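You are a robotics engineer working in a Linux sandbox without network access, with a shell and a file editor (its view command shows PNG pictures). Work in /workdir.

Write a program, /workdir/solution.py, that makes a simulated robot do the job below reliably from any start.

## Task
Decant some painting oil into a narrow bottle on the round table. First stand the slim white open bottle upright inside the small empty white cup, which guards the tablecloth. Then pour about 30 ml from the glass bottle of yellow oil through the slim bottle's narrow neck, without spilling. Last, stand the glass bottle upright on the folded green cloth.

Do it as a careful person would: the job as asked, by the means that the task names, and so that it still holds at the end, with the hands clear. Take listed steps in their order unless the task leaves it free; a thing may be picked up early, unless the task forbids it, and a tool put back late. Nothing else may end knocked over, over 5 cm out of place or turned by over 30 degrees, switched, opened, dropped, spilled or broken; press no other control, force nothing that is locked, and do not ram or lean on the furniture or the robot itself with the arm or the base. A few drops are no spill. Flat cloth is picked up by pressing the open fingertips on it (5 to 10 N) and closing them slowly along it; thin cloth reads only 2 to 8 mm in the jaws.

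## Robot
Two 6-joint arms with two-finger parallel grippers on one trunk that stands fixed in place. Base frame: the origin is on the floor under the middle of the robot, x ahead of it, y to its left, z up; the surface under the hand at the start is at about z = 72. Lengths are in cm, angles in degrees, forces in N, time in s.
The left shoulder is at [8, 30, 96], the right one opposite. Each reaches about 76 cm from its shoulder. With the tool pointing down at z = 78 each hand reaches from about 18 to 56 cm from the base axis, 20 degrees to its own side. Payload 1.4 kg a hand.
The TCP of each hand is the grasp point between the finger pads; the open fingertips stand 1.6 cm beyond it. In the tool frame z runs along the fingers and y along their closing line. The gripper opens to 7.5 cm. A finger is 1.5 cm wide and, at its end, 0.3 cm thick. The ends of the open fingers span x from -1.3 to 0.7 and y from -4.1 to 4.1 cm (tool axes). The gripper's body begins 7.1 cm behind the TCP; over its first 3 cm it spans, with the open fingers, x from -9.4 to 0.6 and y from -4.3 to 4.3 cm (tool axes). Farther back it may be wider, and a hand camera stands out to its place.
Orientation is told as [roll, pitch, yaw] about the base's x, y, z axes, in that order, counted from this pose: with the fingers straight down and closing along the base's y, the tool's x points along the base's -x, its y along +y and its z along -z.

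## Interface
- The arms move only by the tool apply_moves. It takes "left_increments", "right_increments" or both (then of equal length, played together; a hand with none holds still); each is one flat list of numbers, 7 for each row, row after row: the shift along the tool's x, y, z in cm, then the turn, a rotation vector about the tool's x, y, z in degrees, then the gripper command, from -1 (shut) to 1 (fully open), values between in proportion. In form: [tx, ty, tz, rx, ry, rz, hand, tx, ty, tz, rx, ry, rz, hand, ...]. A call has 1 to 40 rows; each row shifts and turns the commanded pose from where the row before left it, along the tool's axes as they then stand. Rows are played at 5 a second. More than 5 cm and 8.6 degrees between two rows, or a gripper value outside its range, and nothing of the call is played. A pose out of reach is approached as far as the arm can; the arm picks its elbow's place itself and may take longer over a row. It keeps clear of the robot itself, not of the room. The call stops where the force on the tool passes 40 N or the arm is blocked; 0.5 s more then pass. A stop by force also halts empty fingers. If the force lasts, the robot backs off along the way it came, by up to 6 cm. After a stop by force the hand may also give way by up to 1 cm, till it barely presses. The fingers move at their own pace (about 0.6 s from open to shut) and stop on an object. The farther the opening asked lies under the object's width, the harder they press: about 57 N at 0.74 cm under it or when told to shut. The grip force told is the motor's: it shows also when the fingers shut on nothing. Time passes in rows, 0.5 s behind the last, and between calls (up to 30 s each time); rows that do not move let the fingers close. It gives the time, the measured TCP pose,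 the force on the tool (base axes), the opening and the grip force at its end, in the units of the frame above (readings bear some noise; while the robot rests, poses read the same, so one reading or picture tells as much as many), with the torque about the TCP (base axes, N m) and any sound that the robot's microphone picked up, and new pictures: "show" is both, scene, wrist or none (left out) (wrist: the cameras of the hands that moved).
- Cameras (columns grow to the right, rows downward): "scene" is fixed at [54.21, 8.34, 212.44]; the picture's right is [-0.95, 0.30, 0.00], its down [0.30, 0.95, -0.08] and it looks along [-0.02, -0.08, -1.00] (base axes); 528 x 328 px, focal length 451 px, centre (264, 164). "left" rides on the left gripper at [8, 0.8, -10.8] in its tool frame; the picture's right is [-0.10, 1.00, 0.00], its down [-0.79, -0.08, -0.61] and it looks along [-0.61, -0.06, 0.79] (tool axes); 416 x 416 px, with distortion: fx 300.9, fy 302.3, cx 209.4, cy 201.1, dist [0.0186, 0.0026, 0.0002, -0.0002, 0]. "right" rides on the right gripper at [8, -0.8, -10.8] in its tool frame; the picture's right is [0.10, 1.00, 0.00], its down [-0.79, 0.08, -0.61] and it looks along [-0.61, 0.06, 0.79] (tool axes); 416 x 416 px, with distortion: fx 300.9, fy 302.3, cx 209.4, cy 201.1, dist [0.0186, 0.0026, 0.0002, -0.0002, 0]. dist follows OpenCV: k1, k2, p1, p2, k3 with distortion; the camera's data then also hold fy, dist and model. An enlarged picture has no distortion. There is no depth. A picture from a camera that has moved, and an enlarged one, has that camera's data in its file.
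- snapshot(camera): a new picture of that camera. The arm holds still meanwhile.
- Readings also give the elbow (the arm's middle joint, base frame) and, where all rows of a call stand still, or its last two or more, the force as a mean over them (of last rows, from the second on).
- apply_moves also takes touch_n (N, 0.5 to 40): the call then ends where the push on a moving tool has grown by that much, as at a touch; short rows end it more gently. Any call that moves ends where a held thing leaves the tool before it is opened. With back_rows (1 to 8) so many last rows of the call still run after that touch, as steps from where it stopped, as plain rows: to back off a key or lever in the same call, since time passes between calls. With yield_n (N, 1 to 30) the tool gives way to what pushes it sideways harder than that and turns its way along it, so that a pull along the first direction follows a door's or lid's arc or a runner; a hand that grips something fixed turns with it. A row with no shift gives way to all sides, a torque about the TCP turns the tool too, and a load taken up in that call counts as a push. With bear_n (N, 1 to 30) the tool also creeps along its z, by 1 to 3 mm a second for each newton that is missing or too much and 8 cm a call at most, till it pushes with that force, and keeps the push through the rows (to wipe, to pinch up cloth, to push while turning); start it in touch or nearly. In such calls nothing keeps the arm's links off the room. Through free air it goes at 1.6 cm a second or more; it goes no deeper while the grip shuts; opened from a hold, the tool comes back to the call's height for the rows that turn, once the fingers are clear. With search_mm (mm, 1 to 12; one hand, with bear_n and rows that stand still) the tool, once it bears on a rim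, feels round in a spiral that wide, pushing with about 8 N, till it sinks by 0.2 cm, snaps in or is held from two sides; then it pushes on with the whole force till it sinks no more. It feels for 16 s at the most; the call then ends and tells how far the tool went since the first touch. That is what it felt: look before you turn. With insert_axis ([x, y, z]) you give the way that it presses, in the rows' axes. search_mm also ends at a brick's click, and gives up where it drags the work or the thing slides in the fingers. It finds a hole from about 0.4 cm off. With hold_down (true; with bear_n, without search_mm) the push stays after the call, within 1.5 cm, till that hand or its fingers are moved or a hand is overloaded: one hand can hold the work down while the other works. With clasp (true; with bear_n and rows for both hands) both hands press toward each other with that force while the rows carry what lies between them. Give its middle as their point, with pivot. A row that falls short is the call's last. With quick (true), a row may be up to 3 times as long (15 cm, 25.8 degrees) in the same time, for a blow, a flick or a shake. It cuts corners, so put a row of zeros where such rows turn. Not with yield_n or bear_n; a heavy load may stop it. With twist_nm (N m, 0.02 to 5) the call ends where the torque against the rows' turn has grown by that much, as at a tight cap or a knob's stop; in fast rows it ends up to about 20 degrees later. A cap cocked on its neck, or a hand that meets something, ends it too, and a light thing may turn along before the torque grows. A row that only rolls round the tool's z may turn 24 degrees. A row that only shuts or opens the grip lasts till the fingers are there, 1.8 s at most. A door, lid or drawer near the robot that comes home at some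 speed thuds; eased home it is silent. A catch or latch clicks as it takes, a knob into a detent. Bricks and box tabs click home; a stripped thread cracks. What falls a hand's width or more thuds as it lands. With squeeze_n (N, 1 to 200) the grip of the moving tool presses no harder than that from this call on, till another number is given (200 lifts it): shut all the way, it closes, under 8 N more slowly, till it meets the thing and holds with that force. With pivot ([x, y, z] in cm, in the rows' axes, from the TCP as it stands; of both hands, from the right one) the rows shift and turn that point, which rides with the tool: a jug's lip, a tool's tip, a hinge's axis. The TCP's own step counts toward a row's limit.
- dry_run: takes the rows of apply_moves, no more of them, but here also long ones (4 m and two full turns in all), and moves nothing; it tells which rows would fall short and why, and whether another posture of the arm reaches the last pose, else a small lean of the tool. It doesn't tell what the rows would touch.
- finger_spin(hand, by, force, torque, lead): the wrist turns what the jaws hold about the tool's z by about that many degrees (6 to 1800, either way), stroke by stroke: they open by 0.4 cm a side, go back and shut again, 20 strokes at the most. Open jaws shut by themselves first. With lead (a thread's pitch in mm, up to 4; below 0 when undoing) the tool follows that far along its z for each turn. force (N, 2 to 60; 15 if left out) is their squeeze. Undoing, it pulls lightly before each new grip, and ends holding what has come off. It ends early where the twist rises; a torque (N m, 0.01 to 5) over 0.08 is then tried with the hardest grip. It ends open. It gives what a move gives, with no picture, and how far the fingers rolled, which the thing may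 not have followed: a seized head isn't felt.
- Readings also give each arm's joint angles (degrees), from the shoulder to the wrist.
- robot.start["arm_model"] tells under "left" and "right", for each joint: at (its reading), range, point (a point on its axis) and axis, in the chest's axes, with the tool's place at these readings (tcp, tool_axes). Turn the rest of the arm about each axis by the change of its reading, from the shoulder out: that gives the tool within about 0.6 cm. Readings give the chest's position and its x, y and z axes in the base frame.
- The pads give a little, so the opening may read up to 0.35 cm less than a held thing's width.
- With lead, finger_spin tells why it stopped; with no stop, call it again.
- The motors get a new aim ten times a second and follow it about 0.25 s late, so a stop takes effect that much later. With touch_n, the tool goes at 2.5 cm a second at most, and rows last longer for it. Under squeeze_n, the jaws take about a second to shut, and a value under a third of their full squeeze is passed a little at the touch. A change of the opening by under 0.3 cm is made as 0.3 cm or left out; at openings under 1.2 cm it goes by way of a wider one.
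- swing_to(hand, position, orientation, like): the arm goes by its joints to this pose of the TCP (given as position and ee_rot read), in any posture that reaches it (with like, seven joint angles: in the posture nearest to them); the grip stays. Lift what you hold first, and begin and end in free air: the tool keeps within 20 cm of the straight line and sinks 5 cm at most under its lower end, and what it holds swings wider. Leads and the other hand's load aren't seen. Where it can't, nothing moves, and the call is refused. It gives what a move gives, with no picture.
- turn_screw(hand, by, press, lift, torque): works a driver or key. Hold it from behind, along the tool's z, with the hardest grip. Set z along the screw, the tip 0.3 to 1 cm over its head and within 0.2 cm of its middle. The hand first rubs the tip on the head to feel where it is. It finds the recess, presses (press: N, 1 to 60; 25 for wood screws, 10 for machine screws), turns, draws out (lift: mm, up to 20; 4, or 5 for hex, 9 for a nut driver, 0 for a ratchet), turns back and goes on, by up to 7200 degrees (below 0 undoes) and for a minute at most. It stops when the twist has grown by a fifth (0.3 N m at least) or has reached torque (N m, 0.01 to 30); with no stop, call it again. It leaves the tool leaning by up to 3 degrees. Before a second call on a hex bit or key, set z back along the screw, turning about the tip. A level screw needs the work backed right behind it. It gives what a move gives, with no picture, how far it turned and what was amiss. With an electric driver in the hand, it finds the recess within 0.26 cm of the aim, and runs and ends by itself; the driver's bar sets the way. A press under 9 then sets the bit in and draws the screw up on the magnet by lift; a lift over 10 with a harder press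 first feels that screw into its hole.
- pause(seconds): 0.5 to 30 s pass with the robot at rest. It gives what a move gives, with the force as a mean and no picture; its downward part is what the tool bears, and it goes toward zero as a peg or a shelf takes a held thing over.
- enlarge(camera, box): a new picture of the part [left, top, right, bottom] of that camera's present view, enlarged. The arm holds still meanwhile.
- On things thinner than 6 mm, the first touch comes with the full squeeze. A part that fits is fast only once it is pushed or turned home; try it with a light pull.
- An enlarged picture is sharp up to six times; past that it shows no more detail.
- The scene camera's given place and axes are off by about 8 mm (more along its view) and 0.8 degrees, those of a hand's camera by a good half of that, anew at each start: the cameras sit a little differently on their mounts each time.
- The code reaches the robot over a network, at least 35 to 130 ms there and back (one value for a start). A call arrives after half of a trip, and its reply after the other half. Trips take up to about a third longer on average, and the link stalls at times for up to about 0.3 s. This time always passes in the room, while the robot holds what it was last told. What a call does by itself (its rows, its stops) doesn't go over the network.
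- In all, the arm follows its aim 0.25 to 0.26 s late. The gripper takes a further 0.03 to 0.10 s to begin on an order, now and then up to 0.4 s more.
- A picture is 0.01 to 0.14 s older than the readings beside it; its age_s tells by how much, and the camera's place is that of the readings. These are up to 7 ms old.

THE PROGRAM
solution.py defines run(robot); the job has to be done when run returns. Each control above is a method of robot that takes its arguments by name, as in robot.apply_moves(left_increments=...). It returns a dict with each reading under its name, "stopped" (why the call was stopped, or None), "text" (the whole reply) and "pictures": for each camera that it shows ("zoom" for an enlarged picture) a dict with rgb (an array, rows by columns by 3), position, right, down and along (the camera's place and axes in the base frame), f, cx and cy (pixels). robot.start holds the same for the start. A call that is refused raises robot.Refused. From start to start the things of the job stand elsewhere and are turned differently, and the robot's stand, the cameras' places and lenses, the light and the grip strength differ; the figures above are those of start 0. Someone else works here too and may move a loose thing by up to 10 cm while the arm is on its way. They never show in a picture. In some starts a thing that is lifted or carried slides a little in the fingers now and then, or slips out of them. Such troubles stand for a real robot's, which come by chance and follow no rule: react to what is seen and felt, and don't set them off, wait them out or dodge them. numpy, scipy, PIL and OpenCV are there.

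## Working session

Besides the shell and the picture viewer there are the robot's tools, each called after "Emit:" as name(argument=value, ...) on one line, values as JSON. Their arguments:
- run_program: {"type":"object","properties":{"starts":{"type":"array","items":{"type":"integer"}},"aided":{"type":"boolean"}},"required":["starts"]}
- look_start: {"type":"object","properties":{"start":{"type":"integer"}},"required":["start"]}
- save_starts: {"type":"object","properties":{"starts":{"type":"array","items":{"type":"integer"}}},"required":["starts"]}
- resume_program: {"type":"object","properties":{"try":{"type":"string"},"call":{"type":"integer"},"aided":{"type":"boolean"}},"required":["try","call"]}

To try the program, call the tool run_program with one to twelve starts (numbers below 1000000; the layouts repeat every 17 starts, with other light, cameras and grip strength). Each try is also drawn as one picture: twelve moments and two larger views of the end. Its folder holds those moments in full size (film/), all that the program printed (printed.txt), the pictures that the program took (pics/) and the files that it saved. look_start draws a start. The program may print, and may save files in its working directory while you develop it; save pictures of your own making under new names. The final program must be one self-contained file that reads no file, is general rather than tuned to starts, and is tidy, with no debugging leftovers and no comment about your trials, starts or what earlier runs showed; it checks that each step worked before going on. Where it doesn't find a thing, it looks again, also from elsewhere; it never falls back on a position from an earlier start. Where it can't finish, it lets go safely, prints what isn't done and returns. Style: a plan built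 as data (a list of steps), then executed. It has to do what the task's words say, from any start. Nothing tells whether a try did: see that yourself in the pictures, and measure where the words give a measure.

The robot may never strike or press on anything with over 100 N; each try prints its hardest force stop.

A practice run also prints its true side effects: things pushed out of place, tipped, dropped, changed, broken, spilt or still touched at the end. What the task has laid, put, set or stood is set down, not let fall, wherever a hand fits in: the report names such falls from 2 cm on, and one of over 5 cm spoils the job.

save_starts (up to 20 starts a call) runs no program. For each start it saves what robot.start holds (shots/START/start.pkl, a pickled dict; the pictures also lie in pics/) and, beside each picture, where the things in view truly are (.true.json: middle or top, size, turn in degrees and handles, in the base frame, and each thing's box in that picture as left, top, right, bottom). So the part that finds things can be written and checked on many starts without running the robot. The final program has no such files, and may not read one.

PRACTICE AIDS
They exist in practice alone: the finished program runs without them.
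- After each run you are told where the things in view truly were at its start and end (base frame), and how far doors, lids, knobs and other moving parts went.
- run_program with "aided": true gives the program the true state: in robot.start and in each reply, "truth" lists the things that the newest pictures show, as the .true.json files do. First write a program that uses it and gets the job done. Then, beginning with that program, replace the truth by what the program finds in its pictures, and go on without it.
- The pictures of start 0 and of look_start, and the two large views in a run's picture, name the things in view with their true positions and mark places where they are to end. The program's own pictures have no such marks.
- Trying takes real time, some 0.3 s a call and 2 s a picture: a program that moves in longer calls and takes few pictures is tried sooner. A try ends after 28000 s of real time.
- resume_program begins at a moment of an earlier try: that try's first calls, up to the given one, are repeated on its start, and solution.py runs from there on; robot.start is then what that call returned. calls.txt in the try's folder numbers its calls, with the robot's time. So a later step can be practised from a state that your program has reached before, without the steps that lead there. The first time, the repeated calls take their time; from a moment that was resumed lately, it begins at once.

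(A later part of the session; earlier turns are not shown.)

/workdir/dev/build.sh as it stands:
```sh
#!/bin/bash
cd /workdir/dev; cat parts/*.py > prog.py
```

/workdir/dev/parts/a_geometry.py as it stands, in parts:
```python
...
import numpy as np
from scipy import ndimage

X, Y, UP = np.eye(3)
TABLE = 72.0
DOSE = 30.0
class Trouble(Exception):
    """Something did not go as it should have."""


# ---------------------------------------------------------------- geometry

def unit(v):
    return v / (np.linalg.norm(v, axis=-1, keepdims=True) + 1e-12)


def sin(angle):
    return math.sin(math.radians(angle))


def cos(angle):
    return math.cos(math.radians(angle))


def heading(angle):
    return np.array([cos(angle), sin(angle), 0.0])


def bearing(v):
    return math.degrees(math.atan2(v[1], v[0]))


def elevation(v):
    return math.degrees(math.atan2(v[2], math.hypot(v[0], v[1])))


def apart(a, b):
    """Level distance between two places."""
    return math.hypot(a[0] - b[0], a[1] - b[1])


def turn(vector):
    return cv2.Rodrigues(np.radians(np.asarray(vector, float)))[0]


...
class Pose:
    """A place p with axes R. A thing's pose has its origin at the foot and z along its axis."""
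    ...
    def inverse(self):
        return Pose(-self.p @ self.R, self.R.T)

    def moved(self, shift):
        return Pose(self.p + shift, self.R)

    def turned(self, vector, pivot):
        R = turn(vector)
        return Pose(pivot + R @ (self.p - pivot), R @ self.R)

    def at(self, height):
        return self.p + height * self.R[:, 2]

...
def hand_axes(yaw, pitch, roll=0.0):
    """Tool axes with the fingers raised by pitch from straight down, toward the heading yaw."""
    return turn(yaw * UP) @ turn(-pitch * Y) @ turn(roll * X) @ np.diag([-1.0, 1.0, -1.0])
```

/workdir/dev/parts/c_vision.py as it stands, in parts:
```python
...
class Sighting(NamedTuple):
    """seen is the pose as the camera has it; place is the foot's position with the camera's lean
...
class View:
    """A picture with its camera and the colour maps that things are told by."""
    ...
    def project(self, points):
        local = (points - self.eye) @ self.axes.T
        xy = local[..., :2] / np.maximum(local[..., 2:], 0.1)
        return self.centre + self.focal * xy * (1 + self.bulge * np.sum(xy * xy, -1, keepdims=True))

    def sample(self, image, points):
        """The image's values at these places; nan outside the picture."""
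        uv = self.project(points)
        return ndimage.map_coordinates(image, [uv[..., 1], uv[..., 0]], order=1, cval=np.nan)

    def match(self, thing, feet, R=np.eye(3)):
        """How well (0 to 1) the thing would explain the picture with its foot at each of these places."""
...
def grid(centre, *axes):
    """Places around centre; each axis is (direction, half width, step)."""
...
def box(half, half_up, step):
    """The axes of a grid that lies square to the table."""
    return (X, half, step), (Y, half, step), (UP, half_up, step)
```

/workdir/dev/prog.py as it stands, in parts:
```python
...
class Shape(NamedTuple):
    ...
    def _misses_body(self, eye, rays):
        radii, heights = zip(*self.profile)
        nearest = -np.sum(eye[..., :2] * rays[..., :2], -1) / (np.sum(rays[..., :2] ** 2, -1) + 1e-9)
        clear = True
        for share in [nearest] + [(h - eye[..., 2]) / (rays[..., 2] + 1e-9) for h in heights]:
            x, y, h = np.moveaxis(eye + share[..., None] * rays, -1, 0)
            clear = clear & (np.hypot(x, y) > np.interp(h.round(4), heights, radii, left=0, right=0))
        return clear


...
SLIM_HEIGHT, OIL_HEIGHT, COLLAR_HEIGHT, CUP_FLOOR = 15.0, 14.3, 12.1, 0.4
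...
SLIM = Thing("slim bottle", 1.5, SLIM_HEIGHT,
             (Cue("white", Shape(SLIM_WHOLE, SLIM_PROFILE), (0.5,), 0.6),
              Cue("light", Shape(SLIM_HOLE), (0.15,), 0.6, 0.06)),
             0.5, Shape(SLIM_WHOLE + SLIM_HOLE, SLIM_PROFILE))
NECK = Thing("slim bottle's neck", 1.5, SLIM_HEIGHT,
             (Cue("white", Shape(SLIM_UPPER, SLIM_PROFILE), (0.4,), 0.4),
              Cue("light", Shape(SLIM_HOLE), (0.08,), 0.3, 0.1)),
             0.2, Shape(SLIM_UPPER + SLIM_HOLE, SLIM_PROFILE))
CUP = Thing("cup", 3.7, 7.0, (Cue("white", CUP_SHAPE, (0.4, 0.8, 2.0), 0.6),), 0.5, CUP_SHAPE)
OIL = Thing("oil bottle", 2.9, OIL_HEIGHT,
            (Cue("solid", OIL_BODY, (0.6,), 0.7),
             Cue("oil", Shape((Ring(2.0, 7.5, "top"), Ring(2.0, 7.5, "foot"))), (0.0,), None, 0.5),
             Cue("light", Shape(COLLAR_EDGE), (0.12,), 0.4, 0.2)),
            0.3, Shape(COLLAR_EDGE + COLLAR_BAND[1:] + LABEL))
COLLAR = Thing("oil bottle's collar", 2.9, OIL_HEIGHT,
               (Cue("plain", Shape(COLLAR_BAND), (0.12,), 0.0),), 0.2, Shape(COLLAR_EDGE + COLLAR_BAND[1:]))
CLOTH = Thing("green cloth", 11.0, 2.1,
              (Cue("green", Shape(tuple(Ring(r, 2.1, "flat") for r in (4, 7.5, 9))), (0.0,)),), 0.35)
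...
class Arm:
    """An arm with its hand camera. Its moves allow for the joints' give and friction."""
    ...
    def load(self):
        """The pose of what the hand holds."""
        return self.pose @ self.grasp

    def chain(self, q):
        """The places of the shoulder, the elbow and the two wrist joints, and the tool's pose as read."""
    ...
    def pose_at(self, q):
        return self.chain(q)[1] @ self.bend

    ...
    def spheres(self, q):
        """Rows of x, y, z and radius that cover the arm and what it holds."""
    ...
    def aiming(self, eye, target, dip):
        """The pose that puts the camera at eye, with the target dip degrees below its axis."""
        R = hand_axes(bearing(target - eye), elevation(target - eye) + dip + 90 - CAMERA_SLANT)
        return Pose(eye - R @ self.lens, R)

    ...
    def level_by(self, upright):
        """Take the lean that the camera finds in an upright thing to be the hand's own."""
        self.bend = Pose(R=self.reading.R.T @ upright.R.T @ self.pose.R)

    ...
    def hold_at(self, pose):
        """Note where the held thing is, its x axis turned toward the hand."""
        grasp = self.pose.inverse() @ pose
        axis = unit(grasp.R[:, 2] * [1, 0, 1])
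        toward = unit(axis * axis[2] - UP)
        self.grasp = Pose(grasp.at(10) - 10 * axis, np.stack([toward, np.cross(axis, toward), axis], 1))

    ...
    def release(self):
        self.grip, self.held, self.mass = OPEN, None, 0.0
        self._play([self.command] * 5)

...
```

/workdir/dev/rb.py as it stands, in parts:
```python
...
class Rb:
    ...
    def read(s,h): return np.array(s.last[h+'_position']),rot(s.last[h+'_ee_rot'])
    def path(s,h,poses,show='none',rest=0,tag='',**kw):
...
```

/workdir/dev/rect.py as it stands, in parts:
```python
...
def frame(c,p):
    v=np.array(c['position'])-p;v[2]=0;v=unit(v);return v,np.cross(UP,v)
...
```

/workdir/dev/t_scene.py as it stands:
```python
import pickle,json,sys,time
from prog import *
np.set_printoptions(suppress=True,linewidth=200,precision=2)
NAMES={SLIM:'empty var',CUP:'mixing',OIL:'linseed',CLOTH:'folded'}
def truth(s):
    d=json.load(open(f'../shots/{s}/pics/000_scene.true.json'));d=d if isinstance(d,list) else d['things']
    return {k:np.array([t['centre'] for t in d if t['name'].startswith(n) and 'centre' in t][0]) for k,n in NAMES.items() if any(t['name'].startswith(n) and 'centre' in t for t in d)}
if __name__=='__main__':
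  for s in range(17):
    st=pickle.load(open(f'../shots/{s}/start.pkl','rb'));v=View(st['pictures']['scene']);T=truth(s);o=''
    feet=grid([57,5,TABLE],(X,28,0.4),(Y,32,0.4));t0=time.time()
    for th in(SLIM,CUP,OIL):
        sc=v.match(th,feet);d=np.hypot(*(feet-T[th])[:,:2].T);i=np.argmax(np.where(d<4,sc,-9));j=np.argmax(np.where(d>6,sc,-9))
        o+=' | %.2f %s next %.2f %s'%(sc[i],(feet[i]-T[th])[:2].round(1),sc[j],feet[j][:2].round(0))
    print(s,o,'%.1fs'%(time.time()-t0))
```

```bash
cd /workdir/dev; sed -i 's/heights, radii, left=0, right=0)/heights, radii, left=-1, right=-1)/' parts/b_things.py
cat > parts/e_table.py <<'EOF'


# ---------------------------------------------------------------- the table: finding things and ways

class Table:
    """Knows where things stand, and moves the arms among them."""

    CENTRE = np.array([55.0, 2.0, TABLE])

    def __init__(self, robot):
        self.robot = robot
        self.arms = self.left, self.right = Arm(robot, "left"), Arm(robot, "right")
        self.places = {}
        self.doubts = []        # places where a close look did not confirm a thing

    def find(self, *things):
        """Search the whole table for these things, from one view after another."""
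        missing, feet = list(things), grid(self.CENTRE, (X, 27, 0.5), (Y, 38, 0.5))
        for view in self._overviews():
            for thing in tuple(missing):
                scores = view.match(thing, feet)
                for other, place in self.places.items():
                    if other is not thing and CLOTH not in (thing, other):
                        scores[apart(feet, place) < 4.5] = 0
                for doubted, place in self.doubts:
                    scores[apart(feet, place) < 4.5] *= 0.85 if doubted is thing else 1
                if scores.max() > thing.enough:
                    self.places[thing] = feet[scores.argmax()]
                    missing.remove(thing)
            if not missing:
                return
        raise Trouble(f"the {missing[0].name} is not to be seen")

    def _overviews(self):
        yield self.scene()
        free = [arm for arm in self.arms if not arm.held]
        for arm in free:
            self.park(arm)
        yield self.scene()
        for arm in free:
            self.take_viewpoint(arm, self.CENTRE, 48, 50, dip=8)
            view = arm.view()
            self.park(arm)
            yield view

    def scene(self):
        return View(self.robot.snapshot(camera="scene")["pictures"]["scene"])

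    def sight(self, arm, thing, half, lean=3.0, view=None):
        """Measure a standing thing with a hand's camera, half cm around where it is thought to be."""
        view, step = view or arm.view(), min(0.5, half / 6)
        expected = Pose(self.places[thing])
        try:
            sighting = view.locate(thing, expected, arm.pose.p, (half, half, 0.8, lean), *box(half, min(half, 2.5), step))
        except Trouble:
            self.doubts.append((thing, expected.p))
            raise
        self.places[thing] = sighting.place
        return sighting

    def inspect(self, arm, thing):
        """Take a close look at a thing, which may have been moved; returns where it stands."""
        for _ in range(3):
            before = self.places[thing]
            self.take_viewpoint(arm, before + thing.height / 2 * UP, 30, 35, dip=10, subject=(thing,))
            view = arm.view()
            try:
                sighting = self.sight(arm, thing, 4.5, view=view)
            except Trouble:
                sighting = self.sight(arm, thing, 13, view=view)
            if apart(sighting.place, before) < 4.5:
                break
        arm.level_by(sighting.seen)
        return sighting.place

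    def room(self, arm, spheres, spare=()):
        """The least distance from these spheres to the table, the things not spared and the other arm."""
        centres, radii = spheres[:, :3], spheres[:, 3]
        gaps = [centres[:, 2] - TABLE]
        for thing, place in self.places.items():
            if thing not in spare and thing is not CLOTH:
                out, over = apart(centres, place) - thing.radius, centres[:, 2] - TABLE - thing.height
                gaps.append(np.where(out > 0, np.hypot(out, np.maximum(over, 0)), np.maximum(out, over)))
        other = self.left if arm is self.right else self.right
        body = other.spheres(other.aim)
        gaps.append((cdist(centres, body[:, :3]) - body[:, 3]).min(1) - 1.5)
        return (np.min(gaps, 0) - radii).min()

    def choose(self, arm, options, purpose, spare=()):
        """Of options (penalty, poses, result), the result whose poses leave the arm most slack and room."""
        ranked = []
        for penalty, poses, result in options:
            joints = [arm.joints(pose) for pose in poses]
            slack = min(map(arm.slack, joints))
            if slack > 0:
                ranked.append((min(slack, 12) / 12 - penalty, joints, result))
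        best, choice = -math.inf, None
        for worth, joints, result in sorted(ranked, key=lambda entry: -entry[0]):
            if worth > best:
                room = min(self.room(arm, arm.spheres(q), spare) for q in joints)
                if room > 0.2 and worth - max(0, 1 - room / 3) * 2 > best:
                    best, choice = worth - max(0, 1 - room / 3) * 2, result
        if choice is None:
            raise OutOfReach(f"the {arm.side} hand cannot get into place to {purpose}")
        return choice

    def take_viewpoint(self, arm, target, distance, rise, dip, subject=()):
        """Bring a camera to look at target from about this distance and angle above it."""
        def options():
            home = bearing(arm.base - target)
            for swerve, farther, higher in product(range(-40, 41, 10), (0, 4, -3, 8), (0, 10, 20)):
                way = cos(rise + higher) * heading(home + swerve) + sin(rise + higher) * UP
                line = np.array([(*(target + d * way), 4.0) for d in range(9, 24, 3)])
                hidden = max(0.0, -self.room(arm, line, subject))
                pose = arm.aiming(target + (distance + farther) * way, target, dip)
                yield abs(swerve) / 200 + abs(farther) / 25 + higher / 50 + hidden / 3, [pose], pose

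        self.travel(arm, self.choose(arm, options(), "look"))

    def park(self, arm):
        self.travel(arm, Pose(arm.base * [0, 1.1, 0] + [31, 0, TABLE + 27], hand_axes(0, 0)))

    def travel(self, arm, goal):
        """Go to a pose by the way, direct or raised or drawn in, that keeps best clear of everything."""
        def detours(pose):
            inward = heading(bearing(arm.base - pose.p))
            shifts = (7 * UP, 14 * UP, 10 * inward, 9 * inward + 9 * UP, -10 * pose.R[:, 2])
            joints = [arm.joints(pose.moved(shift)) for shift in shifts]
            return [[]] + [[q] for q in joints if arm.slack(q) > 0]

        def cost(route):
            samples = joint_path(route, 4.0)
            rooms = np.array([self.room(arm, arm.spheres(q)) for q in samples])
            tipped = sum((arm.pose_at(q) @ arm.grasp).tilt > 62 for q in samples) if arm.held is OIL else 0
            return np.sum(np.maximum(5 - rooms, 0) ** 3) + 200 * tipped + 0.5 * len(samples), rooms

        end = arm.joints(goal)
        routes = [[arm.aim, *first, *last, end] for first, last in product(detours(arm.pose_at(arm.aim)), detours(goal))]
        if np.abs(end - arm.aim).max() < 0.5:
            return
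        route = routes[0] if cost(routes[0])[1].min() > 5 else min(routes, key=lambda r: cost(r)[0])
        rooms = cost(route)[1]
        if rooms.min() < min(0, rooms[0], rooms[-1]) - 0.3:
            raise Trouble(f"the {arm.side} hand finds no free way")
        arm.follow(joint_path(route, 2.0 if arm.held else 3.5, eased=True))


def joint_path(route, step, eased=False):
    """Joint angles along a route, about step degrees apart; eased, it starts and ends slowly."""
    marks = np.cumsum([0] + [np.max(np.abs(b - a) * [1, 1, 1, 0.7, 0.7, 0.5]) for a, b in zip(route, route[1:])])
    shares = np.linspace(0, 1, int(marks[-1] / step * (1.4 if eased else 1)) + 3)
    if eased:
        shares = (1 - np.cos(np.pi * shares)) / 2
    return np.transpose([np.interp(shares * marks[-1], marks, joint) for joint in np.transpose(route)])
EOF
cat > parts/f_pour.py <<'EOF'


# ---------------------------------------------------------------- pouring

BORE_HEIGHTS = np.arange(0.375, OIL_HEIGHT, 0.05)
BORE_RADII = np.interp(BORE_HEIGHTS, (8.55, 10.02, 11.87), (2.74, 2.47, 1.14))


def volume_below(tilt, level):
    """The oil in the tilted bottle when its surface lies level cm above the collar's middle."""
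    depth = np.clip((level - (BORE_HEIGHTS - COLLAR_HEIGHT) * cos(tilt)) / sin(tilt) / BORE_RADII, -1, 1)
    return 0.05 * np.sum(BORE_RADII ** 2 * (np.pi - np.arccos(depth) + depth * np.sqrt(1 - depth ** 2)))


def brim(tilt):
    """The level at which oil reaches the lip."""
    return (OIL_HEIGHT - COLLAR_HEIGHT) * cos(tilt) - BORE_RADII[-1] * sin(tilt)


def tilt_for(volume, head):
    """The tilt at which this much oil stands head cm above the lip."""
    tilts = np.arange(110, 30, -2.0)
    return float(np.interp(volume, [volume_below(t, brim(t) + head) for t in tilts], tilts))


def lip_of(bottle):
    axis = bottle.R[:, 2]
    return bottle.at(OIL_HEIGHT) + 1.2 * unit(axis * axis[2] - UP)


class Pour:
    """The oil bottle over the slim one. The pouring hand's camera keeps the lip over the mouth;
    the other hand's camera reads the oil's level on the bottle's shoulder."""

    FIRST_TILT = 52.0
    GAP, SHORT = 1.2, 0.3       # the lip's place: above the mouth, and short of its middle
    HEAD = 0.55                 # oil this high above the lip runs in a thin stream

    def __init__(self, table, arm, watcher):
        self.table, self.arm, self.watcher = table, arm, watcher
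        self.mouth = table.places[SLIM] + SLIM_HEIGHT * UP
        self.course, self.twist = table.choose(arm, self._stances(), "pour", spare=(SLIM,))
        self.tilt, self.rise = self.FIRST_TILT, 5.0
        self.full = self.skew = self.collar_offset = None
        self.poured = 0.0

    def _stances(self):
        for course, twist in product(range(110, 200, 5), range(0, 36, 5)):
            poses = [self._hand_pose(course, twist, tilt, rise) for tilt, rise in ((self.FIRST_TILT, 5), (70, 2), (90, 1))]
            yield twist / 80 + abs(course - 145) / 150, poses, (course, twist)

    def _hand_pose(self, course, twist, tilt, rise):
        """The bottle's top points toward the heading course, the hand beside it and raised by twist."""
        bottle = Pose(R=turn(course * UP) @ turn(tilt * Y) @ turn((90 + twist) * UP))
        lip = self.mouth + (self.GAP + rise) * UP - self.SHORT * heading(course)
        return bottle.moved(lip - lip_of(bottle)) @ self.arm.grasp.inverse()

    def post_watcher(self):
        """Set the other hand's camera a little below the oil's surface, looking at the bottle's shoulder."""
        def options():
            pouring = self.arm.spheres(self.arm.joints(self._hand_pose(self.course, self.twist, 80, 0)))
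            for angle, distance in product(range(25, 71, 5), (26, 28, 30, 33)):
                pose = self.watcher.aiming(self.mouth + distance * heading(self.course - angle), self.mouth, -5)
                body = self.watcher.spheres(self.watcher.joints(pose))
                gap = (cdist(body[:, :3], pouring[:, :3]) - body[:, 3:] - pouring[:, 3]).min()
                yield abs(angle - 50) / 40 + abs(distance - 28) / 20 + max(0, 7 - gap) / 2, [pose], pose

        self.table.travel(self.watcher, self.table.choose(self.watcher, options(), "watch"))
        self.overview = self.watcher.view()

    def approach(self):
        self.table.travel(self.arm, self._hand_pose(self.course, self.twist, self.tilt, self.rise))
        self.aim(3.0)

    def tip(self, tilt, rise=0.0, swing=1.5):
        """Turn the bottle about its lip, which ends rise cm above its pouring place."""
        n = int(max(abs(tilt - self.tilt) / swing, abs(rise - self.rise) / 0.5)) + 1
        steps = np.linspace((self.tilt, self.rise), (tilt, rise), n + 1)[1:]
        self.tilt, self.rise = tilt, rise
        self.arm.follow([self.arm.joints(self._hand_pose(self.course, self.twist, *step)) for step in steps])

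    def aim(self, half=0.6):
        """Find collar and mouth anew; returns how far, sideways, the lip is from its place."""
        view = self.arm.view()
        track_collar(self.arm, view)
        expected = Pose(self.mouth - SLIM_HEIGHT * UP)
        neck = view.locate(NECK, expected, self.mouth, (half, half, half, 3), *box(half, half, max(0.15, half / 12)))
        self.mouth = neck.seen.at(SLIM_HEIGHT)
        return apart(lip_of(self.arm.load), self.mouth - self.SHORT * heading(self.course))

    def gauge(self):
        """The bottle's tilt as read, and the oil's level."""
        first = self.collar_offset is None
        expected = self.arm.load.moved(self.table.places[SLIM] + SLIM_HEIGHT * UP - self.mouth if first else self.collar_offset)
        view = self.watcher.view(self.overview.frame(expected.at(10.5), 5.5))
        half = 1.8 if first else 0.6
        bottle = view.locate(COLLAR, expected, expected.at(COLLAR_HEIGHT), (0.3, 0.3, 0.5, 1),
                             (view.axes[0], half, 0.06), (view.axes[1], half, 0.06)).seen
        self.collar_offset = bottle.at(COLLAR_HEIGHT) - self.arm.load.at(COLLAR_HEIGHT)
        return self.arm.load.tilt, oil_level(view, bottle)

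    def calibrate(self):
        """Tilt on until the oil nears the lip. Its volume is the same at each tilt, which tells
        both the volume and the skew between the tilt as read and the true one."""
        marks = []
        for _ in range(12):
            marks.append(self.gauge())
            self.full, self.skew = fit_volume(marks)
            last = tilt_for(self.full, -0.15) - self.skew
            if self.tilt > last - 1:
                return
            tilt = min(self.tilt + 5, last)
            self.tip(tilt, 0.15 * (last - tilt))
            self.aim(1.0)
        raise Trouble("the oil's level makes no sense")

    def measure(self):
        tilt, level = self.gauge()
        self.poured = self.full - volume_below(tilt + self.skew, level)

    def centre(self):
        for _ in range(6):
            if self.aim() < 0.2:
                return
            self.tip(self.tilt)

    def run(self, dose):
        """Let a thin stream run, tilt back to measure at rest, and top up if need be."""
        rest = self.tilt
        steepest = tilt_for(self.full - dose, self.HEAD) - self.skew
        for _ in range(4):
            self.centre()
            for _ in range(30):
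                wanted = tilt_for(self.full - self.poured, self.HEAD) - self.skew
                self.tip(min(wanted, steepest, self.tilt + 2))
                if self.aim() > 0.6:
                    break
                self.measure()
                if self.poured > dose - 2:
                    break
            self.tip(rest, swing=2.5)
            self.arm.robot.pause(seconds=2)
            self.measure()
            if self.poured > dose - 4:
                return

    def withdraw(self):
        self.tip(self.FIRST_TILT, 5.0, swing=2.5)


def track_collar(arm, view):
    """Follow the oil bottle as it slides in the fingers, by its collar."""
    seen = view.locate(COLLAR, arm.load, arm.pose.p, (0.5, 0.5, 0.5, 0.5), *box(0.6, 0.6, 0.15)).seen
    if np.linalg.norm(seen.at(COLLAR_HEIGHT) - arm.load.at(COLLAR_HEIGHT)) > 0.12:
        arm.hold_at(seen)


def oil_level(view, bottle):
    """The height over the collar's middle at which the amber ends on the near side of the shoulder."""
    axis = bottle.R[:, 2]
    side, up = unit(np.cross(UP, axis)), unit(UP - axis * axis[2])
    side *= np.sign(side @ (view.eye - bottle.p))
    shoulder = (BORE_HEIGHTS > 7.8) & (BORE_HEIGHTS < 11.5)
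    h, r, levels = BORE_HEIGHTS[shoulder], BORE_RADII[shoulder], np.arange(-4.5, 0.6, 0.01)
    high = (levels[:, None] - (h - COLLAR_HEIGHT) * axis[2]) / up[2]
    wide = np.sqrt(np.maximum(r ** 2 - high ** 2, 0))
    line = bottle.p + h[:, None] * axis + high[..., None] * up + wide[..., None] * side
    step = sum(view.sample(view.maps["amber"], line - d * UP) - view.sample(view.maps["amber"], line + d * UP)
               for d in (0.03, 0.08, 0.15))
    scores = np.nansum(step * (wide > 0.3), 1)
    return levels[scores.argmax()]


def fit_volume(marks):
    """The volume and the skew of the tilt that agree best with these pairs of tilt and level."""
    fits = []
    for skew in np.arange(-8, 8.1, 0.25):
        volumes = np.array([volume_below(tilt + skew, level) for tilt, level in marks])
        volume = np.median(volumes[-3:])
        fits.append((np.sum(np.log1p(((volumes - volume) / 2.5) ** 2)) * 2 + (skew / 3) ** 2, volume, skew))
    return min(fits)[1:]
EOF
cat > parts/g_job.py <<'EOF'


# ---------------------------------------------------------------- the job

def front_grasps(arm, foot, height):
    """Fingers pointing away from the shoulder and slanting down, the camera below them."""
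    for swerve, pitch in product(range(-40, 41, 10), range(45, 81, 5)):
        R = hand_axes(bearing(foot - arm.base) + swerve, pitch)
        yield abs(swerve) / 100 + (pitch - 45) / 80, Pose(foot + height * UP, R)


def side_grasps(foot, height):
    """Fingers pointing to the robot's left and slanting down, the camera over the bottle's mouth."""
    for yaw, slant in product(range(50, 141, 3), (42, 36, 48)):
        yield abs(slant - 42) / 20 + abs(yaw - 90) / 200, Pose(foot + height * UP, hand_axes(yaw + 180, slant - 90))


def backed(pose, distance):
    return pose.moved(-distance * pose.R[:, 2])


class Job(Table):
    """The steps of the job, and what has been done of it."""

    def __init__(self, robot):
        super().__init__(robot)
        self.stood, self.poured, self.clear = set(), 0.0, False

    def survey(self):
        self.find(OIL, CUP, SLIM, CLOTH)

    def pick(self, arm, thing, grasps, lift, squeeze, mass):
        """Close in on a thing with a look at each stage, grip it and lift it."""
        foot = self.inspect(arm, thing)
        options = ((penalty, [backed(pose, 10), backed(pose, 5), pose, pose.moved(lift * UP)], pose)
                   for penalty, pose in grasps(foot))
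        grasp = self.choose(arm, options, f"take the {thing.name}", spare=(thing,)).moved(-foot)
        self.travel(arm, backed(grasp, 10).moved(foot))
        for half, lean, distance in ((3.0, 2.5, 5), (1.5, 1.0, 0), (1.0, 0.3, 0)):
            sighting = self.sight(arm, thing, half, lean)
            arm.level_by(sighting.seen)
            arm.line(backed(grasp, distance).moved(sighting.place))
        arm.close_on(thing, Pose(sighting.place), squeeze, mass)
        del self.places[thing]
        arm.line(arm.pose_at(arm.aim).moved(lift * UP), stride=0.8)

    def carry_to(self, arm, foot, height, spare=()):
        """Bring the held thing upright to height above foot, turned as suits the arm."""
        def options():
            for yaw in range(0, 360, 5):
                pose = Pose(foot, turn(yaw * UP)) @ arm.grasp.inverse()
                yield 0, [pose.moved(height * UP), pose.moved(3 * UP), backed(pose, 8).moved(6 * UP)], pose

        pose = self.choose(arm, options(), f"set the {arm.held.name} down", spare)
        self.travel(arm, pose.moved(height * UP))

    def let_go(self, arm):
        thing, foot = arm.held, arm.load.p
        arm.release()
        self.places[thing] = foot
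        self.back_off(arm)

    def back_off(self, arm):
        arm.line(backed(arm.pose_at(arm.aim), 10))

    def pick_slim(self):
        self.pick(self.left, SLIM, lambda foot: front_grasps(self.left, foot, 10.5), 11.0, 20, 0.02)

    def stand_slim(self):
        """The left hand lowers the bottle while the right hand's camera lines it up with the cup."""
        carrier, observer = self.left, self.right
        cup = self.inspect(observer, CUP)
        self.carry_to(carrier, cup, 11.5, spare=(CUP,))
        self.take_viewpoint(observer, cup + 9 * UP, 32, 22, dip=10, subject=(CUP,))
        for _ in range(5):
            view = observer.view()
            cup = self.sight(observer, CUP, 4, view=view).seen
            bottle = view.locate(SLIM, carrier.load, carrier.pose.p, (1.5, 1.5, 1.5, 4), *box(3, 3, 0.4)).seen
            shift = (cup.at(CUP_FLOOR) - bottle.p) @ cup.R
            lean = np.degrees(np.cross(bottle.R[:, 2], cup.R[:, 2]))
            if np.hypot(*shift[:2]) < 0.4 and np.linalg.norm(lean) < 3:
                break
            carrier.line(carrier.pose_at(carrier.aim).turned(0.8 * lean, carrier.load.p).moved(shift * [1, 1, 0]), 0.5)
        else:
            raise Trouble("the slim bottle does not line up with the cup")
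        carrier.lower(-shift[2])
        self.let_go(carrier)
        self.check_slim(observer)
        self.stood.add(SLIM)
        self.park(carrier)

    def check_slim(self, arm, view=None):
        """See that the slim bottle stands upright in the cup; returns the bottle as seen."""
        view = view or arm.view()
        cup = self.sight(arm, CUP, 4, view=view)
        expected = Pose(cup.seen.at(CUP_FLOOR), cup.seen.R)
        bottle = view.locate(NECK, expected, expected.p, (0.7, 0.7, 0.2, 2), *box(1.5, 0, 0.3))
        self.places[SLIM] = cup.place + (bottle.seen.p - cup.seen.p) @ cup.seen.R
        if (cup.seen.inverse() @ bottle.seen).tilt > 7:
            raise Trouble("the slim bottle leans in the cup")
        return bottle.seen

    def pick_oil(self):
        self.pick(self.right, OIL, lambda foot: side_grasps(foot, 7.4), 7.0, 200, 0.32)
        track_collar(self.right, self.right.view())

    def pour(self):
        pour = Pour(self, self.right, self.left)
        pour.post_watcher()
        self.left.level_by(self.check_slim(self.left, pour.overview))
        pour.overview = self.left.view()
        pour.approach()
        try:
            pour.calibrate()
            pour.run(DOSE - self.poured)
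        finally:
            self.poured += pour.poured
            pour.withdraw()

    def stand_oil(self):
        arm = self.right
        for _ in range(3):
            before = self.places[CLOTH]
            self.carry_to(arm, before + CLOTH.height * UP, 6)
            self.find(CLOTH)
            if apart(self.places[CLOTH], before) < 2.5:
                break
        track_collar(arm, arm.view())
        arm.lower(arm.load.p[2] - TABLE - CLOTH.height)
        self.let_go(arm)
        self.sight(arm, OIL, 2)
        self.stood.add(OIL)

    def clear_hands(self):
        for arm in self.arms:
            self.park(arm)
        self.clear = True


class Step(NamedTuple):
    name: str
    act: Callable
    done: Callable


PLAN = [
    Step("find the things", Job.survey, lambda job: CLOTH in job.places),
    Step("pick up the slim bottle", Job.pick_slim, lambda job: job.left.held is SLIM or SLIM in job.stood),
    Step("stand the slim bottle in the cup", Job.stand_slim, lambda job: SLIM in job.stood),
    Step("pick up the oil bottle", Job.pick_oil, lambda job: job.right.held is OIL or OIL in job.stood),
    Step("pour 30 ml into the slim bottle", Job.pour, lambda job: job.poured > DOSE - 5),
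    Step("stand the oil bottle on the cloth", Job.stand_oil, lambda job: OIL in job.stood),
    Step("take the hands clear", Job.clear_hands, lambda job: job.clear),
]


def run(robot):
    job = Job(robot)
    for step in PLAN:
        print(step.name)
        step.act(job)
EOF
python - <<'EOF'
s=open('parts/a_geometry.py').read()
s=s.replace('''    """Level distance between two places."""
    return math.hypot(a[0] - b[0], a[1] - b[1])''','''    """Level distance between places."""
    return np.hypot(a[..., 0] - b[0], a[..., 1] - b[1])''')
s=s.replace("from scipy import ndimage\n","from scipy import ndimage\nfrom scipy.spatial.distance import cdist\n")
s=s.replace('''have."""

''','''have."""


class OutOfReach(Trouble):
    """The arm has no posture for what is asked."""

''',1)
open('parts/a_geometry.py','w').write(s)
s=open('parts/c_vision.py').read()
s=s.replace('''    def sample(self''','''    def frame(self, point, half):
        """The box of pixels that shows half cm around a place."""
        size = round(2 * half * self.focal[0] / np.linalg.norm(point - self.eye))
        corner = np.clip(np.round(self.project(point) - size / 2), 0, self.size - size)
        return [int(v) for v in (*corner, *(corner + size))]

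    def sample(self''')
open('parts/c_vision.py','w').write(s)
EOF
./build.sh; cat > sim.py <<'EOF'
"""Kinematic stand-in for the robot, with vision replaced by the truth: checks planning and clutter clearance."""
import pickle,json,sys,time
import prog
from prog import *
from scipy.spatial.transform import Rotation as Rot
from t_scene import truth
np.set_printoptions(suppress=True,linewidth=200,precision=1)
def things(s):
    d={}
    for c in('scene','left','right'):
        j=json.load(open(f'../shots/{s}/pics/000_{c}.true.json'));j=j if isinstance(j,list) else j['things']
        d.update({t['name']:t for t in j if 'centre' in t})
    return d
def sim(s,moves={},verbose=False):
    class Robot:
        start=pickle.load(open(f'../shots/{s}/start.pkl','rb'))
        def pause(self,seconds): pass
    T={k:np.array([*v[:2],72.])+moves.get(k,0) for k,v in truth(s).items()};robot=Robot();log=[];worst={}
    clutter={n:t for n,t in things(s).items() if not n.startswith(('empty var','mixing','linseed','folded','round','tablecloth')) and t['foot_top_z'][0]>60 and max(t['size'][:2])<60}
    J=Job(robot);state={'step':'','V':0,'rows':0}
    def follow(self,path,learn=True):
        for q in path:
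            S=self.spheres(q);state['rows']+=1
            for n,t in clutter.items():
                c=np.array(t['centre']);l=(S[:,:3]-c)@turn(t['yaw']*UP);hs=np.array(t['size'])/2
                o=np.maximum(abs(l)-hs,0)
                if abs(hs[0]-hs[1])<0.3: o[:,0]=np.maximum(np.hypot(l[:,0],l[:,1])-hs[0],0);o[:,1]=0
                g=(np.linalg.norm(o,axis=1)-S[:,3]).min()
                if g<worst.get(n,(3,))[0]: worst[n]=(round(g,1),state['step'],self.side[0])
            sl=self.slack(q)
            if sl<worst.get('slack',(4,))[0]: worst['slack']=(round(sl,1),state['step'],self.side[0])
        self.aim=path[-1];self.reading=self.chain(self.aim)[1]
    Arm.follow=follow;Arm._play=lambda self,*a,**k:setattr(self,'opening',7.5)
    def close_on(self,thing,pose,squeeze,mass):
        self.held=thing;self.opening=2*thing.radius;self.hold_at(pose);z=self.pose.R[:,2];log.append('%s yaw %.0f el %.0f sl %.0f'%(thing.name[:4],bearing(z),elevation(z),self.slack(self.aim)))
    Arm.close_on=close_on
    def lower(self,drop):
        self.line(self.pose.moved(-drop*UP));T[self.held]=self.load.p;z=self.pose.R[:,2];log.append('put yaw %.0f sl %.0f'%(bearing(z),self.slack(self.aim)))
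    Arm.lower=lower
    class V:
        def __init__(s,arm): s.arm=arm
        def locate(s,thing,expected,*a):
            p=expected if thing in(COLLAR,NECK) or thing not in J.places else Pose(T[thing]);return Sighting(p,p.p,1)
    Arm.view=lambda self,frame=None:V(self)
    def find(self,*ts):
        for t in ts: self.places[t]=T[t]
    Table.find=find
    def cal(self):
        for t in(60,70,80,88): self.tip(t,max(0,(75-t)*.15))
        log.append('pour %d tw %d sl %.0f watch %.0f d %.0f sl %.0f'%(self.course,self.twist,self.arm.slack(self.arm.aim),self.course-bearing(self.watcher.pose@self.watcher.lens-self.mouth),apart(self.watcher.pose@self.watcher.lens,self.mouth),self.watcher.slack(self.watcher.aim)))
    Pour.calibrate=cal;Pour.run=lambda self,dose:setattr(self,'poured',30)
    t0=time.time()
    try:
        for st in PLAN: state['step']=st.act.__name__;st.act(J)
    except Trouble as e: log.append('!!!! '+state['step']+' '+str(e))
    print(s,'%.0fs %dr'%(time.time()-t0,state['rows']),' | '.join(log),{k[:12]:(float(v[0]),*v[1:]) for k,v in worst.items()},flush=True)
if __name__=='__main__':
    for s in map(int,sys.argv[1:]): sim(s)
EOF
(python sim.py 0 1 2 3 4 5 6 7 8 > /tmp/a.txt 2>&1 &  python sim.py 9 10 11 12 13 14 15 16 > /tmp/b.txt 2>&1; wait; cat /tmp/a.txt /tmp/b.txt)
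```

```text
0 8s 518r slim yaw -11 el -40 sl 20 | put yaw -60 sl 27 | oil  yaw 107 el -42 sl 11 | pour 170 tw 5 sl 17 watch 50 d 28 sl 37 | put yaw -45 sl 19 {'red brush po': (2.8, 'pick_slim', 'l')}
1 9s 531r slim yaw -6 el -45 sl 32 | put yaw -80 sl 22 | oil  yaw 101 el -42 sl 14 | pour 155 tw 20 sl 22 watch 50 d 28 sl 28 | put yaw -50 sl 22 {'white bottle': (2.5, 'pick_oil', 'r'), 'slack': (2.2, 'pour', 'r')}
2 12s 533r slim yaw -17 el -40 sl 23 | put yaw -80 sl 21 | oil  yaw 92 el -42 sl 15 | pour 170 tw 5 sl 31 watch 50 d 28 sl 45 | put yaw -50 sl 11 {}
3 8s 492r slim yaw -16 el -30 sl 18 | put yaw -80 sl 22 | oil  yaw 80 el -42 sl 1 | pour 170 tw 5 sl 26 watch 50 d 28 sl 40 | put yaw -65 sl 29 {'slack': (0.6, 'pick_oil', 'r')}
4 10s 552r slim yaw -15 el -25 sl 18 | put yaw -65 sl 17 | oil  yaw 89 el -42 sl 24 | pour 150 tw 15 sl 24 watch 45 d 28 sl 12 | put yaw -55 sl 14 {}
5 8s 475r slim yaw -12 el -35 sl 23 | put yaw -65 sl 19 | oil  yaw 83 el -42 sl 6 | pour 165 tw 5 sl 16 watch 50 d 28 sl 29 | put yaw -60 sl 32 {'slack': (2.7, 'pour', 'r')}
6 10s 516r slim yaw -16 el -40 sl 20 | put yaw -65 sl 26 | oil  yaw 104 el -42 sl 14 | pour 180 tw 0 sl 19 watch 50 d 28 sl 46 | put yaw -50 sl 15 {}
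7 10s 509r slim yaw -14 el -30 sl 20 | put yaw -20 sl 34 | oil  yaw 104 el -42 sl 15 | pour 150 tw 15 sl 20 watch 45 d 28 sl 17 | put yaw -65 sl 35 {'slack': (3.2, 'pour', 'r')}
8 10s 524r slim yaw -49 el -25 sl 17 | put yaw -75 sl 28 | oil  yaw 101 el -42 sl 16 | pour 175 tw 5 sl 19 watch 50 d 28 sl 44 | put yaw -65 sl 32 {}
9 7s 556r slim yaw -27 el -40 sl 34 | put yaw -20 sl 16 | oil  yaw 89 el -42 sl 10 | pour 145 tw 10 sl 15 watch 35 d 30 sl 14 | put yaw -60 sl 12 {'slack': (1.4, 'pick_oil', 'r')}
10 8s 231r slim yaw -22 el -40 sl 22 | put yaw -25 sl 34 | oil  yaw 104 el -42 sl 15 | !!!! pour the right hand cannot get into place to pour {}
11 10s 462r slim yaw -28 el -25 sl 20 | put yaw -85 sl 20 | oil  yaw 92 el -42 sl 16 | pour 170 tw 5 sl 25 watch 50 d 28 sl 41 | put yaw 70 sl 7 {}
12 13s 479r slim yaw -68 el -45 sl 34 | put yaw -55 sl 34 | oil  yaw 104 el -42 sl 15 | pour 170 tw 10 sl 23 watch 50 d 28 sl 43 | put yaw -55 sl 30 {}
13 9s 483r slim yaw -54 el -30 sl 19 | put yaw -85 sl 30 | oil  yaw 86 el -42 sl 5 | pour 170 tw 5 sl 28 watch 50 d 28 sl 49 | put yaw -60 sl 32 {'slack': (2.5, 'pick_oil', 'r')}
14 10s 447r slim yaw -29 el -30 sl 21 | put yaw -70 sl 29 | oil  yaw 98 el -42 sl 16 | pour 180 tw 0 sl 18 watch 50 d 28 sl 46 | put yaw 80 sl 14 {}
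15 9s 464r slim yaw -14 el -45 sl 21 | put yaw -25 sl 23 | oil  yaw 98 el -42 sl 13 | pour 155 tw 15 sl 24 watch 50 d 28 sl 22 | put yaw -50 sl 14 {}
16 2s 47r slim yaw -14 el -45 sl 25 | !!!! stand_slim the right hand cannot get into place to look {}
```

```bash
cd /workdir/dev; python - <<'EOF'
from sim import *
class R: start=pickle.load(open('../shots/0/start.pkl','rb'))
J=Job(R);a=J.right
T=truth(16);print({k.name:v for k,v in T.items()})
for rise,dist in((35,30),(22,32)):
  tg=np.array([*T[CUP][:2],76.])
  for sw in(-60,-40,-20,0,20,40):
    way=cos(rise)*heading(bearing(a.base-tg)+sw)+sin(rise)*UP;q=a.joints(a.aiming(tg+dist*way,tg,10));print(rise,sw,q,a.slack(q))
T=truth(10);print({k.name:v for k,v in T.items()})
a.reading=Pose([50,0,79.4],hand_axes(270,-48));a.hold_at(Pose([50,0,72]));P=Pour.__new__(Pour);P.arm=a;P.mouth=np.array([*T[CUP][:2],87.4])
for c in range(130,200,15):
  for tw in(-10,0,15,30):
    print(c,tw,*[a.joints(P._hand_pose(c,tw,t,r)).round() for t,r in((52,5),(60,3),(90,1))])
EOF
```

```text
{'slim bottle': array([60.2,  6.1, 79.5]), 'cup': array([64.5, 14.3, 75.5]), 'oil bottle': array([49. ,  3.5, 79.1]), 'green cloth': array([ 54.6, -16.7,  73. ])}
35 -60 [ 49.9  76.1 -20.  115.2 -26.   70.7] -27.160792349449565
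35 -40 [ 47.5  74.9 -20.  106.8 -20.7  47. ] -22.87954084937475
35 -20 [ 43.1  74.  -20.  101.1 -11.6  23.4] -22.87954084937475
35 0 [ 37.4  73.7 -20.   99.   -0.1   0.3] -22.87954084937475
35 20 [ 31.7  73.9 -20.  101.1  11.4 -22.9] -22.87954084937475
35 40 [ 27.2  74.8 -20.  106.8  20.6 -46.6] -22.87954084937475
22 -60 [ 56.5  79.  -20.  112.  -39.5  76.1] -24.029108216250023
22 -40 [ 53.5  77.6 -20.   97.2 -32.6  48.9] -22.87954084937475
22 -20 [ 47.   50.1  68.2  25.3 -18.8  23.6] 21.240925576416288
22 0 [37.5 43.8 80.3 15.6 -0.2  0.3] 27.257271852177198
22 20 [ 27.9  49.3  69.6  24.6  18.4 -23.1] 21.932437908537935
22 40 [ 21.1  77.5 -20.   97.1  32.5 -48.6] -22.87954084937475
{'slim bottle': array([64.2,  6.5, 79.5]), 'cup': array([61.1, 17.5, 75.5]), 'oil bottle': array([45.4,  2.7, 79.1]), 'green cloth': array([ 62.2, -19.8,  73. ])}
130 -10 [ 42.  72.  51.  -9. -39. 141.] [ 42.  75.  52. -19. -42. 131.] [ 42.  84.  49. -53. -44.  90.]
130 0 [ 41.  69.  50.   0. -32. 137.] [ 41.  71.  52.  -9. -36. 128.] [ 42.  76.  55. -41. -44.  90.]
130 15 [ 38.  71.  37.  20. -23. 130.] [ 39.  71.  42.  12. -28. 123.] [ 42.  71.  52. -17. -44.  91.]
130 30 [ 36.  79. -20.  78. -15. 121.] [ 37.  80. -20.  74. -21. 116.] [ 42.  80.  21.  20. -43.  91.]
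145 -10 [ 38.  72.  51. -14. -22. 133.] [ 38.  75.  52. -23. -24. 125.] [ 38.  84.  47. -49. -25.  93.]
145 0 [ 37.  71.  47.  -3. -16. 127.] [ 37.  73.  50. -12. -19. 120.] [ 38.  77.  52. -40. -25.  90.]
145 15 [ 35.  83. -20.  62.  -8. 118.] [ 35.  77.  31.  13. -12. 112.] [ 38.  72.  50. -20. -25.  85.]
145 30 [ 33.  79. -20.  76.  -2. 108.] [ 34.  81. -20.  71.  -8. 103.] [ 38.  78.  25.  11. -27.  81.]
160 -10 [ 35.  78.  41. -10.  -4. 127.] [ 35.  81.  41. -19.  -6. 120.] [ 34.  92.  30. -40.  -7.  96.]
160 0 [ 33.  82.  26.   7.   1. 120.] [ 34.  81.  33.  -4.  -1. 114.] [ 34.  83.  39. -33.  -6.  90.]
160 15 [ 32.  83. -20.  61.   7. 108.] [ 32.  85. -20.  55.   3. 103.] [ 34.  79.  36. -14.  -7.  81.]
160 30 [ 31.  80. -20.  76.  10.  96.] [ 32.  81. -20.  70.   5.  92.] [ 35.  84. -20.  48. -11.  73.]
175 -10 [ 32.  91. -20.  38.  13. 121.] [ 32.  94. -20.  29.  12. 116.] [ 31.  99. -20.   3.  11.  98.]
175 0 [ 31.  88. -20.  48.  17. 112.] [ 31.  90. -20.  40.  15. 108.] [ 31.  96. -20.  14.  12.  90.]
175 15 [ 30.  83. -20.  64.  21.  98.] [ 30.  85. -20.  56.  18.  94.] [ 32.  90. -20.  32.  10.  78.]
175 30 [ 30.  80. -20.  79.  21.  84.] [ 30.  82. -20.  72.  17.  81.] [ 33.  85. -20.  47.   6.  67.]
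190 -10 [ 30.  90. -20.  40.  29. 115.] [ 30.  93. -20.  31.  28. 112.] [ 30.  99. -20.   3.  28. 101.]
190 0 [ 29.  87. -20.  52.  32. 104.] [ 29.  90. -20.  43.  31. 101.] [ 30.  95. -20.  15.  28.  90.]
190 15 [ 29.  83. -20.  69.  33.  86.] [ 29.  85. -20.  61.  31.  84.] [ 30.  90. -20.  33.  27.  74.]
190 30 [ 30.  80. -20.  85.  30.  70.] [ 30.  82. -20.  76.  28.  68.] [ 31.  85. -20.  49.  21.  60.]
```

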